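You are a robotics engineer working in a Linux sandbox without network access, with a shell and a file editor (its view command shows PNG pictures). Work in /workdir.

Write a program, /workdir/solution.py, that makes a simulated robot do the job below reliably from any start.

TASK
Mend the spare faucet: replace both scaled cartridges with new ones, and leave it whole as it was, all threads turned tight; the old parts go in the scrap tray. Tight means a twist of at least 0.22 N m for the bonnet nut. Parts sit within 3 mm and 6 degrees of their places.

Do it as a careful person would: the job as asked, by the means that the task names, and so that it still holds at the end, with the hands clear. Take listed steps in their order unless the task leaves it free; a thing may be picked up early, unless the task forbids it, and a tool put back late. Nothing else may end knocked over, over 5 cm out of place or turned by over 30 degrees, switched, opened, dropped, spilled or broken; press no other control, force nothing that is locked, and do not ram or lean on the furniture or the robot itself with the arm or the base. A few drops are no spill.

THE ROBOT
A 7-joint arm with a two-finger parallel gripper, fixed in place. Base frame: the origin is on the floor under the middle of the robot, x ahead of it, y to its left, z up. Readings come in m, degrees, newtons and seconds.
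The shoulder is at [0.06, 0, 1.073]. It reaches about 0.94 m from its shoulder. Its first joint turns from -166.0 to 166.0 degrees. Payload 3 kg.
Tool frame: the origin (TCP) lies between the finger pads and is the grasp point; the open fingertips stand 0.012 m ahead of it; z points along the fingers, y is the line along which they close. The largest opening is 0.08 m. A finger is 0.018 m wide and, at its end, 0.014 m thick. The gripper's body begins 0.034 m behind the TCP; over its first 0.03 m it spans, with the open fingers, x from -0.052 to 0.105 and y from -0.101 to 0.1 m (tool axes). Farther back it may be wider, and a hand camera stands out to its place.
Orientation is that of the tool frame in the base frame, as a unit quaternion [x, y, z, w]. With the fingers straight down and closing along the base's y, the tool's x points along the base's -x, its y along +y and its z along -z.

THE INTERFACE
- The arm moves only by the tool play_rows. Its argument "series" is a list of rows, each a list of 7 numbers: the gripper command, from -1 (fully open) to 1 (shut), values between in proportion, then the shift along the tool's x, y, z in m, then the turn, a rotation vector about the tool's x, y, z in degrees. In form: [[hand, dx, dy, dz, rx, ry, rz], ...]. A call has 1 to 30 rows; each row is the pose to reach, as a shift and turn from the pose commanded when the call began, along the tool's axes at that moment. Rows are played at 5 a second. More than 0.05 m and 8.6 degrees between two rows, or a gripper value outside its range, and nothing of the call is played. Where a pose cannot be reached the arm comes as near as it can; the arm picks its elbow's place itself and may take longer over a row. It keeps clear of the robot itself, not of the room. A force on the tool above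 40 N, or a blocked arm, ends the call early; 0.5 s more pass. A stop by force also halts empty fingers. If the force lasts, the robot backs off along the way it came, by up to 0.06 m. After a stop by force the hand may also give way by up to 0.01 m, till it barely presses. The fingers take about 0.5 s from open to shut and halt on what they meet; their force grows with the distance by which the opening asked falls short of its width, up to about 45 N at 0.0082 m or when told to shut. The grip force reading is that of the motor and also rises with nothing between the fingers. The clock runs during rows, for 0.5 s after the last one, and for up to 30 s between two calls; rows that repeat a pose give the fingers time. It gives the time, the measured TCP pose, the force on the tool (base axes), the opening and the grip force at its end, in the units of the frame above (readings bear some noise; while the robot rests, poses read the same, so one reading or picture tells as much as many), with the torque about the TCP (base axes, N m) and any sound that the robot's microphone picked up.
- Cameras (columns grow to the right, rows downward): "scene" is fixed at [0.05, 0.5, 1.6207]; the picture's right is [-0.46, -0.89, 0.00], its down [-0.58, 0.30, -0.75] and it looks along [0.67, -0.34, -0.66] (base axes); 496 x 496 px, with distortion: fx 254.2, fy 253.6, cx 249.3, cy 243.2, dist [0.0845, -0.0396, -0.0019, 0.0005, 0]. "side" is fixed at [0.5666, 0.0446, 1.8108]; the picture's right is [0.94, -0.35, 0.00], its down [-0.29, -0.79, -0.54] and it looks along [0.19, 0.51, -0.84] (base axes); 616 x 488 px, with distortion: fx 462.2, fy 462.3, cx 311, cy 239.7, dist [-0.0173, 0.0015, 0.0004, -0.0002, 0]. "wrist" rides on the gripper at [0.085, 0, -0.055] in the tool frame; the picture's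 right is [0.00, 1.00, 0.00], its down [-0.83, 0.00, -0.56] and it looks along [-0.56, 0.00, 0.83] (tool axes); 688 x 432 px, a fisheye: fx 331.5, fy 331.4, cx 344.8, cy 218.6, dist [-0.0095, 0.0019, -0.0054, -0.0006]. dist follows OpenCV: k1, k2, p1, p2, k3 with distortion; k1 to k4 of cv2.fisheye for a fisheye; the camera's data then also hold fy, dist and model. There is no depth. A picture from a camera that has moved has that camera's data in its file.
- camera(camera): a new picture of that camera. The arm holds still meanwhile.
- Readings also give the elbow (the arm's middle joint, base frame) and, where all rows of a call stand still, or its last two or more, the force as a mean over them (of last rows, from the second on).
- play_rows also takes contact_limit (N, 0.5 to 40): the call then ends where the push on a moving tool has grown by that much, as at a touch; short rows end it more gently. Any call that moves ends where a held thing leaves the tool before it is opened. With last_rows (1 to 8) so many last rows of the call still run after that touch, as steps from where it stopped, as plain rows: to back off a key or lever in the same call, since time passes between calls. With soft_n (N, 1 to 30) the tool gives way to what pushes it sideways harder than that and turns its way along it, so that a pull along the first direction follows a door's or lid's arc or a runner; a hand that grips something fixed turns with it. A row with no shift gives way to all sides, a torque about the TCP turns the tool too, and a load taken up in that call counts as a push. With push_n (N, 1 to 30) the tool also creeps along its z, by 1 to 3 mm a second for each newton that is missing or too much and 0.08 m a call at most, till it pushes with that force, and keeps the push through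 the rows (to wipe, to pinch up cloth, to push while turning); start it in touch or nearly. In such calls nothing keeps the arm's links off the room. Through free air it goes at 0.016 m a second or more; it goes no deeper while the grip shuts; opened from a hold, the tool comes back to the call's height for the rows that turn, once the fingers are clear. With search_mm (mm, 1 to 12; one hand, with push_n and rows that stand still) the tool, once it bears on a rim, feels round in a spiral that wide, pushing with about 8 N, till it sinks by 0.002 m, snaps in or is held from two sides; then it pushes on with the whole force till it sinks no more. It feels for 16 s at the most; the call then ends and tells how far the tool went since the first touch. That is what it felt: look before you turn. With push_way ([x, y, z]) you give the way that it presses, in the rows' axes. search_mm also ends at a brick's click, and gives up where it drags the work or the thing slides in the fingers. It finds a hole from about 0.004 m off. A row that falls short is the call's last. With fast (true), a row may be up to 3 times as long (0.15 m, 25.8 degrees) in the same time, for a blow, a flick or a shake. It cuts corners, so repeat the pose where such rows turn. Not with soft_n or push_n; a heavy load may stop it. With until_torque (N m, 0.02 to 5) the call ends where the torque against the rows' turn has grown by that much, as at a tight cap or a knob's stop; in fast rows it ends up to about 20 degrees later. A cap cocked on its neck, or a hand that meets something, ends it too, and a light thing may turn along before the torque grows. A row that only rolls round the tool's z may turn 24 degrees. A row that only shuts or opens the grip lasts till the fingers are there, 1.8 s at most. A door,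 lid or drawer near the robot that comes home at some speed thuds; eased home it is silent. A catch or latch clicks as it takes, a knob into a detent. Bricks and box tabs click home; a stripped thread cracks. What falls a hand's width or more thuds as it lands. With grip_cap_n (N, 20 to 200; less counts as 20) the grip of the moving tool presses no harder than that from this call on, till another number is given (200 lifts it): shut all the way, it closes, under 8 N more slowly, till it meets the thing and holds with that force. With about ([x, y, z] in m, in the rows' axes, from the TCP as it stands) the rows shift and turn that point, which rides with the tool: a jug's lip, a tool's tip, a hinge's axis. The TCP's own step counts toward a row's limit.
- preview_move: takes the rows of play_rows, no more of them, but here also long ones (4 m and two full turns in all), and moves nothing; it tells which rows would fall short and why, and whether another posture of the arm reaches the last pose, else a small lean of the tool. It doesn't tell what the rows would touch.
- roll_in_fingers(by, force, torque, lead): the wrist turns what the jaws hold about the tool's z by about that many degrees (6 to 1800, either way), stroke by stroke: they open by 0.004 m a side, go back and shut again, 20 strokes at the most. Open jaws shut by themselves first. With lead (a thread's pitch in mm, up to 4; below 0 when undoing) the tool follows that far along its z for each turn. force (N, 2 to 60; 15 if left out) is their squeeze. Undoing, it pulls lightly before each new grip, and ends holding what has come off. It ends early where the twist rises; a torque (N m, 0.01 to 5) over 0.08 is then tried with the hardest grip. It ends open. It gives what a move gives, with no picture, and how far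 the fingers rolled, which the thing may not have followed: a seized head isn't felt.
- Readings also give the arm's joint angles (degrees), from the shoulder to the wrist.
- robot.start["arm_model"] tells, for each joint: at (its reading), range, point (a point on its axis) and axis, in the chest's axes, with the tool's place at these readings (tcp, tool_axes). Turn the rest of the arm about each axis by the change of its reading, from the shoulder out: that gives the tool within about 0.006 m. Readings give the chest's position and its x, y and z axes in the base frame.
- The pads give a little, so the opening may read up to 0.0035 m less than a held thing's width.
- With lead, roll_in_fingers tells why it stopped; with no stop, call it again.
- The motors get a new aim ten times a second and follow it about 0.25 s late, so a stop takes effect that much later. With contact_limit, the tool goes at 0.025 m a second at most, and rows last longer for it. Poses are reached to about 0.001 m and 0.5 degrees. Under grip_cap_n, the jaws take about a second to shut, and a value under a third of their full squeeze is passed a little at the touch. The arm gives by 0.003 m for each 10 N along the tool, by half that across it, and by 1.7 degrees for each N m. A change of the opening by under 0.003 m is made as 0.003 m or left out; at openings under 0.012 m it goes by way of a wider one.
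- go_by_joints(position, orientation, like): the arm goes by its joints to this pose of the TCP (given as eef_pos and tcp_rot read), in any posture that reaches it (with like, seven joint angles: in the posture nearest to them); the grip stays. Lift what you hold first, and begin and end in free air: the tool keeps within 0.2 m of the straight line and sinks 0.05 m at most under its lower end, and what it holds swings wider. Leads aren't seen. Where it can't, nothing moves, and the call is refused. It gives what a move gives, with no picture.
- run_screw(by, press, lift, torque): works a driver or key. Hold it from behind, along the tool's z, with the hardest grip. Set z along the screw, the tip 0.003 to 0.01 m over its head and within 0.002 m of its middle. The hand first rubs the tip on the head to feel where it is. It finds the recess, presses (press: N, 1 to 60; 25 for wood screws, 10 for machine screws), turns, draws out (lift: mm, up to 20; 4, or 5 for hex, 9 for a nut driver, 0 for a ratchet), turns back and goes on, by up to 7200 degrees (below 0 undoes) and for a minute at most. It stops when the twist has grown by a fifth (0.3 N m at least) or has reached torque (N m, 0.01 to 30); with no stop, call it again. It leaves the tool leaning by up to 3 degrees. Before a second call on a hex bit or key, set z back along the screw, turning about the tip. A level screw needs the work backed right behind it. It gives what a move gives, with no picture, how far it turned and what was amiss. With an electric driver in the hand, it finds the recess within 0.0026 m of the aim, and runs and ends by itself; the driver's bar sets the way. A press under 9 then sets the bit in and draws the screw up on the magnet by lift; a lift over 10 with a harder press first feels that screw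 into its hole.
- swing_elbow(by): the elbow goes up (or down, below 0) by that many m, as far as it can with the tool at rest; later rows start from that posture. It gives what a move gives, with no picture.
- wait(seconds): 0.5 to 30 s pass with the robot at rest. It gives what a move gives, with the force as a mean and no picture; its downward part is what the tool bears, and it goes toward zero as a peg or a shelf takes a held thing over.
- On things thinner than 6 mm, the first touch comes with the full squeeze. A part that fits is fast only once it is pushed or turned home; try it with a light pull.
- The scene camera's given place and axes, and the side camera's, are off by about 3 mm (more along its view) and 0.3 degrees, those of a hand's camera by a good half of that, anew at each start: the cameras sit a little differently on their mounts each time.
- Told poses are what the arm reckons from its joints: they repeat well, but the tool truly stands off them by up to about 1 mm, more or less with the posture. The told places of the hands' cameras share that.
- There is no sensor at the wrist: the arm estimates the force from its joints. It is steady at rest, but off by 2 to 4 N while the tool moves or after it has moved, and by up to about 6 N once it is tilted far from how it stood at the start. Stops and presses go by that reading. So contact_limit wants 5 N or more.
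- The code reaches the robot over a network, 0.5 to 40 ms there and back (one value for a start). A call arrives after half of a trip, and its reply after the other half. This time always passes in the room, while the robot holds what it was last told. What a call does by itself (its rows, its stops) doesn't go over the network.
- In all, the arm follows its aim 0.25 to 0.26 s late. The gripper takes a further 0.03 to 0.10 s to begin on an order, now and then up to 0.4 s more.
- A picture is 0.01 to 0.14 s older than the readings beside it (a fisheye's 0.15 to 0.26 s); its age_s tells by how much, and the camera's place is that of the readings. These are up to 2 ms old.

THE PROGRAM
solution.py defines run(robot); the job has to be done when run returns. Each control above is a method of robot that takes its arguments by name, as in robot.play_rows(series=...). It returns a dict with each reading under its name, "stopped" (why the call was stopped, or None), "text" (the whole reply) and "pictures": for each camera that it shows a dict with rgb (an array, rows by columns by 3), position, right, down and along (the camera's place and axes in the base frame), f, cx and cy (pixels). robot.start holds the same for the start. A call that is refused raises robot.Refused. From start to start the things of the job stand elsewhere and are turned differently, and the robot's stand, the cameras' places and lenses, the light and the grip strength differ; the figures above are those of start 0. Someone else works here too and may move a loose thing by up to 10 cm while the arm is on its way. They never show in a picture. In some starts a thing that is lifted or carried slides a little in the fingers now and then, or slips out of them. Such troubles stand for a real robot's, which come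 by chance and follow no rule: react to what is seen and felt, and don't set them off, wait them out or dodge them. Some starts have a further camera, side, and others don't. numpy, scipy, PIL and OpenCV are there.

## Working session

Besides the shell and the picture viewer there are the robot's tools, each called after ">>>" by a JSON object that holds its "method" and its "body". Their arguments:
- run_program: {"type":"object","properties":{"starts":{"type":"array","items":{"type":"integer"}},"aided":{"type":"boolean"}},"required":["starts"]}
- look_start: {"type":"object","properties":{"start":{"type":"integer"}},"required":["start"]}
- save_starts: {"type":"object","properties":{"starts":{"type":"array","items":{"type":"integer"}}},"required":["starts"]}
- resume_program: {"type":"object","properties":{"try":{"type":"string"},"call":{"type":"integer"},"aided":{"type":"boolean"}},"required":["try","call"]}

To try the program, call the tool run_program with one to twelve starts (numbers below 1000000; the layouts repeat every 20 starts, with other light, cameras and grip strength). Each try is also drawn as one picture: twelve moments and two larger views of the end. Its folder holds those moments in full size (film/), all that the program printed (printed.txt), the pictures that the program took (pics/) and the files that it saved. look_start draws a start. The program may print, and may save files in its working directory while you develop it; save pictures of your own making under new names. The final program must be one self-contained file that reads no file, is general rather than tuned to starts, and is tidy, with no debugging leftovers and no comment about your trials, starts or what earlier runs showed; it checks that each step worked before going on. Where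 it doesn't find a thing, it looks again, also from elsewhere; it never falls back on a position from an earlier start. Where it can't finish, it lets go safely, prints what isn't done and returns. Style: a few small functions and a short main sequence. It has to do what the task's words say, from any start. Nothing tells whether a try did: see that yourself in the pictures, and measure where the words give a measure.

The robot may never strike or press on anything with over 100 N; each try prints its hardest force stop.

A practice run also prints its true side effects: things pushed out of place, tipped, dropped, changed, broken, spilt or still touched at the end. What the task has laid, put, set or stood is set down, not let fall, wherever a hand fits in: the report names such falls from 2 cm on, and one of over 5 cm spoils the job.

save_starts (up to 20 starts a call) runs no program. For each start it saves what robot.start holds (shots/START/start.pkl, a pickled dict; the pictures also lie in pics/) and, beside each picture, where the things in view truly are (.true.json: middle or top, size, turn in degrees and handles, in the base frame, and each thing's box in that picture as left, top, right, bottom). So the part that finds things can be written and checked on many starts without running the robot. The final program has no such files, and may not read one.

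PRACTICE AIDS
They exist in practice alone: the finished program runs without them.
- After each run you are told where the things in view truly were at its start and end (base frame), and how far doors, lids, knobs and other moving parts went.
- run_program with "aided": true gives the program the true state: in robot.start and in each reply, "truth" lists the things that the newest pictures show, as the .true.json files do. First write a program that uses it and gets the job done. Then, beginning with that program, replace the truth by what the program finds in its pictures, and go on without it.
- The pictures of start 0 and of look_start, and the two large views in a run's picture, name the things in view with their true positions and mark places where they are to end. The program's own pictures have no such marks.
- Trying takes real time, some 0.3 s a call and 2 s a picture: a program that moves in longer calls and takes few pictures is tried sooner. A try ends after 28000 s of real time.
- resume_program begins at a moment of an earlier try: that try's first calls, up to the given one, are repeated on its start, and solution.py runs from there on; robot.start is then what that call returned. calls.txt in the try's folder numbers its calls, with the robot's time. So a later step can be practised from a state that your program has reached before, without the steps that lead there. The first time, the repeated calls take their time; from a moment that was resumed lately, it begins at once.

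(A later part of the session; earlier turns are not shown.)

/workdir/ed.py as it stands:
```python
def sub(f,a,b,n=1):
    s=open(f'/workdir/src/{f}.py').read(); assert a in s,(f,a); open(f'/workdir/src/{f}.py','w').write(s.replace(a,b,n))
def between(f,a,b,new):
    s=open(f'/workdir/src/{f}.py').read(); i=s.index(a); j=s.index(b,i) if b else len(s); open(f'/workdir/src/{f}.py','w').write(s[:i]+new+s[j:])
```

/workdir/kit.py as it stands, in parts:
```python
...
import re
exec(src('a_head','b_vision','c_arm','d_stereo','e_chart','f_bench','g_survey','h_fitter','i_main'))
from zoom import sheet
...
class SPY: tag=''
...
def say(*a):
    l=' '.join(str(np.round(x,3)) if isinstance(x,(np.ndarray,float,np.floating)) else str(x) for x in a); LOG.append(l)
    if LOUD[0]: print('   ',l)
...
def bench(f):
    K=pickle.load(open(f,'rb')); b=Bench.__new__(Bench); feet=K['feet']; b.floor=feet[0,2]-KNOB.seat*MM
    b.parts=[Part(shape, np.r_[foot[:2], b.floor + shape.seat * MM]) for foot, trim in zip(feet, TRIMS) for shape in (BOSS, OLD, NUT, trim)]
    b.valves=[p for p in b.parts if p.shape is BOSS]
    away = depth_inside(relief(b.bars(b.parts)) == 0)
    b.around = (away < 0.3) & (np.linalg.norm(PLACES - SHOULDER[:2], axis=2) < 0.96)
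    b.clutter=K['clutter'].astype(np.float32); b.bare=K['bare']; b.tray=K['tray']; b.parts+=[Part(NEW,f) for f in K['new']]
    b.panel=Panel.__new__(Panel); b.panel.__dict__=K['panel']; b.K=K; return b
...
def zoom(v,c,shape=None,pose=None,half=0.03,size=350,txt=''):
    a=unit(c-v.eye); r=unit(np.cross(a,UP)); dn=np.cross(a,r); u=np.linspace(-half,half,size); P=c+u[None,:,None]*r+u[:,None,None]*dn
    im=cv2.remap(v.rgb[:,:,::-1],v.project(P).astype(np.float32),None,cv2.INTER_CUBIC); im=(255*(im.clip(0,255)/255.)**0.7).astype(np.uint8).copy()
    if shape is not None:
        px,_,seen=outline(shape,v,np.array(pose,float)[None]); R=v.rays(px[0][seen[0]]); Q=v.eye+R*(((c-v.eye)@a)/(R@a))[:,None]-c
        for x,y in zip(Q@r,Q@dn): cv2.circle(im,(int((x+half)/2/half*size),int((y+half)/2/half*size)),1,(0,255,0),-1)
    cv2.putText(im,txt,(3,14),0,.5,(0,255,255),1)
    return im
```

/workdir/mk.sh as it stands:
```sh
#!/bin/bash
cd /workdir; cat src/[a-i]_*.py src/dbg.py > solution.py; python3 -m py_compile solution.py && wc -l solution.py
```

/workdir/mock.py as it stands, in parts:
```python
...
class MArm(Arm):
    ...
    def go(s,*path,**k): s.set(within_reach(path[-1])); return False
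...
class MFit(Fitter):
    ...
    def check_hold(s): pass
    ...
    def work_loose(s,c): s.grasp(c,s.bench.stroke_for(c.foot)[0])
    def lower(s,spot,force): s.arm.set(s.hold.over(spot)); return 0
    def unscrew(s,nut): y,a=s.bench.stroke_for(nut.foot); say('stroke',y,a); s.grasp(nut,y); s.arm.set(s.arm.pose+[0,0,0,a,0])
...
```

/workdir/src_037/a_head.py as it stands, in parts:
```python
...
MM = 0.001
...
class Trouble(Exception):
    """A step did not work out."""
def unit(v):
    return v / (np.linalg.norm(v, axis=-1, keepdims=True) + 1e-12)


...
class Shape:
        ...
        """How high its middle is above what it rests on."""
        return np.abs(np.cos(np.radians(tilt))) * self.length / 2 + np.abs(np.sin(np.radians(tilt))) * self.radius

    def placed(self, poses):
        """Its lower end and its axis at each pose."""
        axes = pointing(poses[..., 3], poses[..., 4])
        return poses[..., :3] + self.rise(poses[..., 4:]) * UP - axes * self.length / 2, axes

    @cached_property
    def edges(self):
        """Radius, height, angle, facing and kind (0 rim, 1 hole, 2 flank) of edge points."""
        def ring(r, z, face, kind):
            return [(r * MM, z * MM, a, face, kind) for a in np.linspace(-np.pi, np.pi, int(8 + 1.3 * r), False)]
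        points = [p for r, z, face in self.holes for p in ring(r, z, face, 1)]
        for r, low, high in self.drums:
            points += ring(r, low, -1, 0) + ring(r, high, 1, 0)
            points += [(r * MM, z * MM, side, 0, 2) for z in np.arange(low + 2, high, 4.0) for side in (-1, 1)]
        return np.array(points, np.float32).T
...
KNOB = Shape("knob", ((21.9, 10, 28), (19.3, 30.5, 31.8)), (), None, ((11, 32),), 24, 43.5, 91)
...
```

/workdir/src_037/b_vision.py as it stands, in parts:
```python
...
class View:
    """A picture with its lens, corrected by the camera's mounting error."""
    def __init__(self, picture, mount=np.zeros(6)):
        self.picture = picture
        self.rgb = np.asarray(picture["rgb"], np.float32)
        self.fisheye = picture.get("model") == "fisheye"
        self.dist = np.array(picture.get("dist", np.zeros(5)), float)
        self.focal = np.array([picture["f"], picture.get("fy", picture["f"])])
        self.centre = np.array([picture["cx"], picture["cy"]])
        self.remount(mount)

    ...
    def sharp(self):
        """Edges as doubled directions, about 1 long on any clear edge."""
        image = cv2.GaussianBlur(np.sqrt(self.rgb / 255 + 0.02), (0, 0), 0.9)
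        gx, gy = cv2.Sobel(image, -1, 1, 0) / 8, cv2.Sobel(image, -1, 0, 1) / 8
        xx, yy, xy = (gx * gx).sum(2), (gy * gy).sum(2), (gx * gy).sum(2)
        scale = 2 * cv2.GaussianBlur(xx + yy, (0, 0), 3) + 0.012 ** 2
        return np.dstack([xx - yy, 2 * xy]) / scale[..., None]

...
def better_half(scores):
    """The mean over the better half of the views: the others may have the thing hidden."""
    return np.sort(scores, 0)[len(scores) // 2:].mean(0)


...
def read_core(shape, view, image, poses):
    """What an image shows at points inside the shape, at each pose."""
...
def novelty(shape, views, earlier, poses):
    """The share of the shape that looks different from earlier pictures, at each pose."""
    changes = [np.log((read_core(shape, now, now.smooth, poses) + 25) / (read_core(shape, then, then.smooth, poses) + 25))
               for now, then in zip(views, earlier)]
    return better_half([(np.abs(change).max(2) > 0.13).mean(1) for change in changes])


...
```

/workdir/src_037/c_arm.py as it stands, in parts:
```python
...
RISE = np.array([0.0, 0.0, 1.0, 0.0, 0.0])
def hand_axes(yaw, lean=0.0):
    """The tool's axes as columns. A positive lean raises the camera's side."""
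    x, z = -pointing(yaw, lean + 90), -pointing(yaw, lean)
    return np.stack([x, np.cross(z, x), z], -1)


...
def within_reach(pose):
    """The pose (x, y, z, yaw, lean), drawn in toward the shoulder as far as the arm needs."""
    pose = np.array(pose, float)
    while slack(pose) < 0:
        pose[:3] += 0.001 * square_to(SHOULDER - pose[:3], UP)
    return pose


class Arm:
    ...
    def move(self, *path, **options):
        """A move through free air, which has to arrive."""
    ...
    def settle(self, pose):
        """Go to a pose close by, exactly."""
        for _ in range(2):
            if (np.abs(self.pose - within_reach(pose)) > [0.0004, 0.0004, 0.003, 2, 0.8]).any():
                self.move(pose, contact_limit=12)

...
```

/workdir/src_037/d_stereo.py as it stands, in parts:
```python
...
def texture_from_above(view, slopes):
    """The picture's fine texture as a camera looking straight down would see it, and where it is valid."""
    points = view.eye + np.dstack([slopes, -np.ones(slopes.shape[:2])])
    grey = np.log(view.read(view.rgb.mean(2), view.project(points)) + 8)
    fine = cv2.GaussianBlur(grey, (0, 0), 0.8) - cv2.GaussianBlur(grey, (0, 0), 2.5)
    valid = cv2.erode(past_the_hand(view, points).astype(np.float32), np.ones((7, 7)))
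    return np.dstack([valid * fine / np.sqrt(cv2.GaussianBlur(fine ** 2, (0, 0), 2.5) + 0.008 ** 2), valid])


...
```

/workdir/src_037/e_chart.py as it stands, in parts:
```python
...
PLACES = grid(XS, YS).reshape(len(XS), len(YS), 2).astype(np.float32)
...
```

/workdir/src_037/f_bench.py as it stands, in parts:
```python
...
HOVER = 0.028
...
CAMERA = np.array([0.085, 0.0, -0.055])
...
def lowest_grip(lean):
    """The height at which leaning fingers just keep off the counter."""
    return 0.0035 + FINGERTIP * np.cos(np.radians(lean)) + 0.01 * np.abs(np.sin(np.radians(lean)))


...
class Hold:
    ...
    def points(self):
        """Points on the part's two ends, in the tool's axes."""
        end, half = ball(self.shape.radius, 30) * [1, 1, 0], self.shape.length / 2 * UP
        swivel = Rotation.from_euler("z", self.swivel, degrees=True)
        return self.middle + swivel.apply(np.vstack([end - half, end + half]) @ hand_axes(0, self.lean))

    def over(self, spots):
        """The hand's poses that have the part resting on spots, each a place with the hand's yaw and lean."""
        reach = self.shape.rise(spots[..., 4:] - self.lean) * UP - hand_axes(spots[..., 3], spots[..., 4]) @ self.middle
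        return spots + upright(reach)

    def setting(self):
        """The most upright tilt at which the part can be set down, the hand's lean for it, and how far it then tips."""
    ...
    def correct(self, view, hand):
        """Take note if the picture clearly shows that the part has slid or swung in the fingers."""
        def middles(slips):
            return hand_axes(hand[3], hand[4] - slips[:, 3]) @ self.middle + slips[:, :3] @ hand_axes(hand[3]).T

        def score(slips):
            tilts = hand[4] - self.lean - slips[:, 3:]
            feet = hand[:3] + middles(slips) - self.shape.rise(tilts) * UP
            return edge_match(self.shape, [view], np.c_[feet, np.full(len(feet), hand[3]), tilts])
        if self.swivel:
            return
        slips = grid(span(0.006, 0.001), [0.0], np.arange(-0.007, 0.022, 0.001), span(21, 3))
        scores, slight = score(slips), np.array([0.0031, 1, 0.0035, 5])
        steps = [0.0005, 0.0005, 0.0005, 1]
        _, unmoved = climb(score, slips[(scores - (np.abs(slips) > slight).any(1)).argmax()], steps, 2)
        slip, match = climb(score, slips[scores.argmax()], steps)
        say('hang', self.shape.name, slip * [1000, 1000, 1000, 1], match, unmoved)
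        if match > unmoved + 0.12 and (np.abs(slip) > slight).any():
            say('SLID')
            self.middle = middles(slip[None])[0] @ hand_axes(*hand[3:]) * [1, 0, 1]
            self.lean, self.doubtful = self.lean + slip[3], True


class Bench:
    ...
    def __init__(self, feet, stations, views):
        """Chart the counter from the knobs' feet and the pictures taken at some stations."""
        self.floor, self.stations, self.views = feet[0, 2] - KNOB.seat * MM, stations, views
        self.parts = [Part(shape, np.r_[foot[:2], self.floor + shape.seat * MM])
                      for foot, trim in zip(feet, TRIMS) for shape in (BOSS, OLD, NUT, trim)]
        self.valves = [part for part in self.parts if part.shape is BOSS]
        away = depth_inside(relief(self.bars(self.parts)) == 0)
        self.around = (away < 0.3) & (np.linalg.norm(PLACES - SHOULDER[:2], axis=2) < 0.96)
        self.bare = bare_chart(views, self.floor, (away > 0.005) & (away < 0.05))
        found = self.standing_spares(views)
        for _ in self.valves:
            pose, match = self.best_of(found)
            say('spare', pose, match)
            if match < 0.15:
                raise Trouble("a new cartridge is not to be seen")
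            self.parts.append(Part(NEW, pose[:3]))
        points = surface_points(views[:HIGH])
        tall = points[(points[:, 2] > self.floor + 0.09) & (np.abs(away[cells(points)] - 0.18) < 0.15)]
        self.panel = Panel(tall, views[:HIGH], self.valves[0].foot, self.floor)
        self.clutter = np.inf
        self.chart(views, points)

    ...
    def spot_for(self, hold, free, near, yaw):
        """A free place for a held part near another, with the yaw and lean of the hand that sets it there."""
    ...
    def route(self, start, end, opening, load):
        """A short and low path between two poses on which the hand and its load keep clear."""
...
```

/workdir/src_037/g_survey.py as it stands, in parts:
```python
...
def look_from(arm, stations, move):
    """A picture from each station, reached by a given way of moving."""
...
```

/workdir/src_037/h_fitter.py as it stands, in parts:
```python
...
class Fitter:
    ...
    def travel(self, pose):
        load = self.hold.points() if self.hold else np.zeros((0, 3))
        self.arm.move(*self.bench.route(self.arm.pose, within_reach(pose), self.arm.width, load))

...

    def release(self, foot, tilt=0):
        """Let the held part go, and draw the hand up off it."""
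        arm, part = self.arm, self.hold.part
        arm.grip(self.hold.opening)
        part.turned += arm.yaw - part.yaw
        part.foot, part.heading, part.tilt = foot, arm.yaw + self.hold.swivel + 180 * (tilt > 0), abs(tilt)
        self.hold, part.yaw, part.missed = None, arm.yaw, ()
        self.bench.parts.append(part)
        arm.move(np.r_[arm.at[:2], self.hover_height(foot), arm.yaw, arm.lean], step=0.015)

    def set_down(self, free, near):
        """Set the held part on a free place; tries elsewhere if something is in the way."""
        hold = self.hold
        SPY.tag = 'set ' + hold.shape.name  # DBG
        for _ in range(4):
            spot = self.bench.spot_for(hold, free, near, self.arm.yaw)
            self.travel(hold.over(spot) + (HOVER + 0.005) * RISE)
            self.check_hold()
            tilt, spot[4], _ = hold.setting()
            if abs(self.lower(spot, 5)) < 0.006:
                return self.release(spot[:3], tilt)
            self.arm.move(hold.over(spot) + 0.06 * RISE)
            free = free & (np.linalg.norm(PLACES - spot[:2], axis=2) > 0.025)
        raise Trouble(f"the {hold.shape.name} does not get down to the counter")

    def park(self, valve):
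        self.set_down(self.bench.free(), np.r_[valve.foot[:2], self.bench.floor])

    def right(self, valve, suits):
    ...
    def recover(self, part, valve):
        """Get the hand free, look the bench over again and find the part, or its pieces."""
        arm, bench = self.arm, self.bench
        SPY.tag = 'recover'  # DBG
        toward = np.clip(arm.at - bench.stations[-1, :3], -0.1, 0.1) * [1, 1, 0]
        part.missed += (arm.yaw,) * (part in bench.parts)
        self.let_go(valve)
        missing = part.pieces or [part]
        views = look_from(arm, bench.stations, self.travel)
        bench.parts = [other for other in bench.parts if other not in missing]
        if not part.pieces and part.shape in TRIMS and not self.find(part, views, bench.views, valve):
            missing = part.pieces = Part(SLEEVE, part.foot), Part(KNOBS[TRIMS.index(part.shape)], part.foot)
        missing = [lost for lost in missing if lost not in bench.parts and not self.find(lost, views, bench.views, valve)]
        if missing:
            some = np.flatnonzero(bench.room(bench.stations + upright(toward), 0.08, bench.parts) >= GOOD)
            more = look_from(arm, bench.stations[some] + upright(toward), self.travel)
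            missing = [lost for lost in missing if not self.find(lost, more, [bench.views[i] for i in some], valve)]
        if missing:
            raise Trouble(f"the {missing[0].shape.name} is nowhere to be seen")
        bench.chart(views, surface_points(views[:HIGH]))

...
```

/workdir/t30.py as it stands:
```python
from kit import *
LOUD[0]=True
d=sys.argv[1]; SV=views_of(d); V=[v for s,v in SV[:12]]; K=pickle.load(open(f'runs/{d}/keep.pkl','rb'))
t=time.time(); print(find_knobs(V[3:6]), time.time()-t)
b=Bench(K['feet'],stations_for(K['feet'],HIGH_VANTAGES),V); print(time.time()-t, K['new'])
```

```bash
cd /workdir; cat > /tmp/p1.py <<'EOF'
from ed import *
sub('b_vision','np.asarray(picture["rgb"], np.float32)','np.asarray(picture["rgb"], np.uint8)')
between('b_vision','    @cached_property\n    def smooth','    @cached_property\n    def sharp','''    def grey(self):
        return self.rgb.mean(2, np.float32)

    @cached_property
    def smooth(self):
        return cv2.GaussianBlur(self.rgb, (0, 0), 0.8)

    @cached_property
    def chroma(self):
        image = cv2.GaussianBlur(np.float32(self.rgb), (0, 0), 0.8)
        return np.log((image[..., ::2] + 2) / (image[..., 1:2] + 2))

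''')
sub('b_vision','np.sqrt(self.rgb / 255 + 0.02)','np.sqrt(np.float32(self.rgb) / 255 + 0.02)')
between('b_vision','    changes = [np.log(','    return better_half([(np.abs(change)','''    def shades(view):
        return np.log(np.float32(read_core(shape, view, view.smooth, poses)) + 25)
    changes = (shades(now) - shades(then) for now, then in zip(views, earlier))
''')
sub('d_stereo','view.rgb.mean(2)','view.grey()')
sub('e_chart','view.rgb.mean(2)','view.grey()')
sub('f_bench','''self.floor, self.stations, self.views = feet[0, 2] - KNOB.seat * MM, stations, views''','''self.floor, self.stations = feet[0, 2] - KNOB.seat * MM, stations
        self.pictures = [view.picture for view in views]''')
sub('h_fitter','''        views = look_from(arm, bench.stations, self.travel)
''','''        views = look_from(arm, bench.stations, self.travel)
        earlier = [View(picture, arm.mount) for picture in bench.pictures]
''')
sub('h_fitter','bench.views[i]','earlier[i]')
sub('h_fitter','bench.views','earlier',2)
sub('f_bench','''        if self.swivel:
            return
''','''        if self.swivel or abs(unit(self.middle - CAMERA) @ hand_axes(0, self.lean)[2]) > 0.83:
            return      # it shows end-on, behind the pads
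''')
sub('f_bench','if match > unmoved + 0.12 and','if match > max(unmoved + 0.12, 0.35) and')
sub('h_fitter','''        load = self.hold.points() if self.hold else np.zeros((0, 3))
        self.arm.move(*self.bench.route(self.arm.pose, within_reach(pose), self.arm.width, load))''','''        load, step = (self.hold.points(), 0.015) if self.hold else (np.zeros((0, 3)), 0.03)
        self.arm.move(*self.bench.route(self.arm.pose, within_reach(pose), self.arm.width, load), step=step)''')
between('h_fitter','    def lower(','    def release','''    def lower(self, spot, force, beyond=0.008):
        """Go down until the held part bears, or a little beyond a spot; gives how far it is above the spot."""
        arm, pose = self.arm, self.hold.over(spot)
        lowest = np.r_[pose[:2], max(pose[2] - beyond, self.bench.floor + lowest_grip(pose[4]) - 0.006), pose[3:]]
        arm.settle(np.r_[pose[:2], arm.at[2] - 0.012, pose[3:]])
        for _ in range(3):
            before = arm.at[2]
            arm.go(np.r_[pose[:2], before - 0.004, pose[3:]], lowest, contact_limit=force)
            if arm.at[2] < pose[2] + 0.003 or arm.at[2] > before - 0.001 or arm.reply["wrist_force"][2] > force / 2:
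                break
        say('gap', (arm.at - pose[:3]) * 1000)
        return arm.at[2] - pose[2]

''')
between('h_fitter','    def set_down(','    def park','''    def set_down(self, free, near):
        """Set the held part on a free place; tries elsewhere if something is in the way."""
        hold, gaps = self.hold, []
        SPY.tag = 'set ' + hold.shape.name  # DBG
        for _ in range(4):
            spot = self.bench.spot_for(hold, free, near, self.arm.yaw)
            self.travel(hold.over(spot) + (HOVER + 0.005) * RISE)
            self.check_hold()
            tilt, spot[4], _ = hold.setting()
            gap = self.lower(spot, 5, 0.04)
            if gap < 0.006 or any(abs(gap - other) < 0.002 for other in gaps):    # the same in two places: it has slid
                return self.release(spot[:3], tilt)
            gaps.append(gap)
            self.arm.move(hold.over(spot) + 0.06 * RISE)
            free = free & (np.linalg.norm(PLACES - spot[:2], axis=2) > 0.025)
        raise Trouble(f"the {hold.shape.name} does not get down to the counter")

''')
EOF
PYTHONPATH=. python3 /tmp/p1.py; sed -i 's/def lower(s,spot,force)/def lower(s,spot,force,b=0)/' mock.py; sed -i 's/cv2.remap(v.rgb\[:,:,::-1\]/cv2.remap(np.float32(v.rgb[:,:,::-1])/' kit.py; ./mk.sh; /usr/bin/time -v python3 t30.py 036_start208 2>&1 | grep -E "spare|Maximum res|array|Error|Elapsed" | cut -c1-200; cat t34.py
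```

```text
1558 solution.py
from kit import *
LOUD[0]=True
d='036_start205'; SV=views_of(d); b=bench(f'runs/{d}/keep.pkl'); b.views=[v for s,v in SV[:12]]
R=[(s,v) for s,v in SV if s['tag']=='recover']
P=b.parts; fl=b.floor
trim=P[3]; trim.foot=np.array([.412,.311,fl]); nut=P[2]; nut.foot=np.array([.6,.25,fl]); 
P[1].foot=np.array([.517,.154,fl]); P[5].foot=np.array([.473,.183,fl]); P[8].foot=P[0].foot.copy(); P[9].foot=P[4].foot.copy()
f=Fitter(None,b)
for k in (0,1):
    V=[v for s,v in R[12*k:12*k+12]]; b.parts.remove(nut); t=time.time()
    print(f.find(nut,V,b.views,P[0]),nut.pose,time.time()-t)
b.chart(V,surface_points(V[:8])); t=time.time(); print(b.grip_for(nut),time.time()-t)
```

```bash
cd /workdir; cat >> t30.py <<'EOF'
import resource; print('rss', resource.getrusage(0).ru_maxrss/1000)
EOF
python3 t30.py 036_start208 2>&1 | tail -8 | cut -c1-200; sed -i 's/b.views/EARLIER/g' t34.py; python3 t34.py 2>&1 | tail | cut -c1-200; python3 mock.py 0 11 | cut -c1-400
```

```text
(array([[0.505, 0.425, 0.95 ],
       [0.55 , 0.569, 0.95 ]]), np.float64(3.0464288884943183)) 5.0054848194122314
    spare [0.469 0.694 0.859 0.    0.   ] 0.498
    spare [0.421 0.734 0.859 0.    0.   ] 0.464
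25.626576900482178 [array([0.469, 0.694, 0.859]), array([0.421, 0.734, 0.859])]
rss 307.976
    found bonnet nut [  0.629   0.379   0.859 308.25   90.      0.638] [  0.626   0.38    0.862 129.75   90.      0.532] [ 0.628  0.378  0.86  36.    90.     0.42 ] [  0.63    0.378   0.858 210.     9
True [  0.629   0.379   0.86  308.25   90.   ] 14.676108598709106
    found bonnet nut [  0.626   0.38    0.863 309.75   90.      0.67 ] [  0.628   0.379   0.86  309.25   90.      0.661] [  0.626   0.38    0.862 129.     90.      0.55 ] [ 0.628  0.378  0.859 28.5   
True [  0.626   0.38    0.86  309.75   90.   ] 12.46114182472229
(array([  0.623,   0.377,   0.878, 219.75 ,   0.   ]), np.int64(3)) 0.7022204399108887
0 87s new [ 0.648 0.632 0.923 47.066 -20. ] 5 part [0.648 0.632 0.866 0. 0. ] | spot new [ 0.502 0.325 0.859 77.066 -20. ] room 5 tilt 0 | new [ 0.701 0.651 0.923 195.443 55. ] 3 part [0.701 0.651 0.866 0. 0. ] | hazard 0.064 | spot new [ 0.51 0.543 0.859 180.443 55. ] room 5 tilt 0 | hazard 0.098 | new [ 0.51 0.543 0.916 75.443 0. ] 4 part [ 0.51 0.543 0.859 180.443 0. ] | new [ 0.502 0.325 0.916
11 81s hazard 0.034 | new [ 0.694 0.66 0.923 201.151 50. ] 4 part [0.694 0.66 0.866 0. 0. ] | spot new [ 0.51 0.543 0.86 171.151 50. ] room 5 tilt 0 | new [ 0.51 0.543 0.917 66.151 0. ] 4 part [ 0.51 0.543 0.86 171.151 0. ] | hazard 0.041 | new [ 0.53 0.648 0.917 54.046 -5. ] 5 part [0.53 0.648 0.86 0. 0. ]
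```

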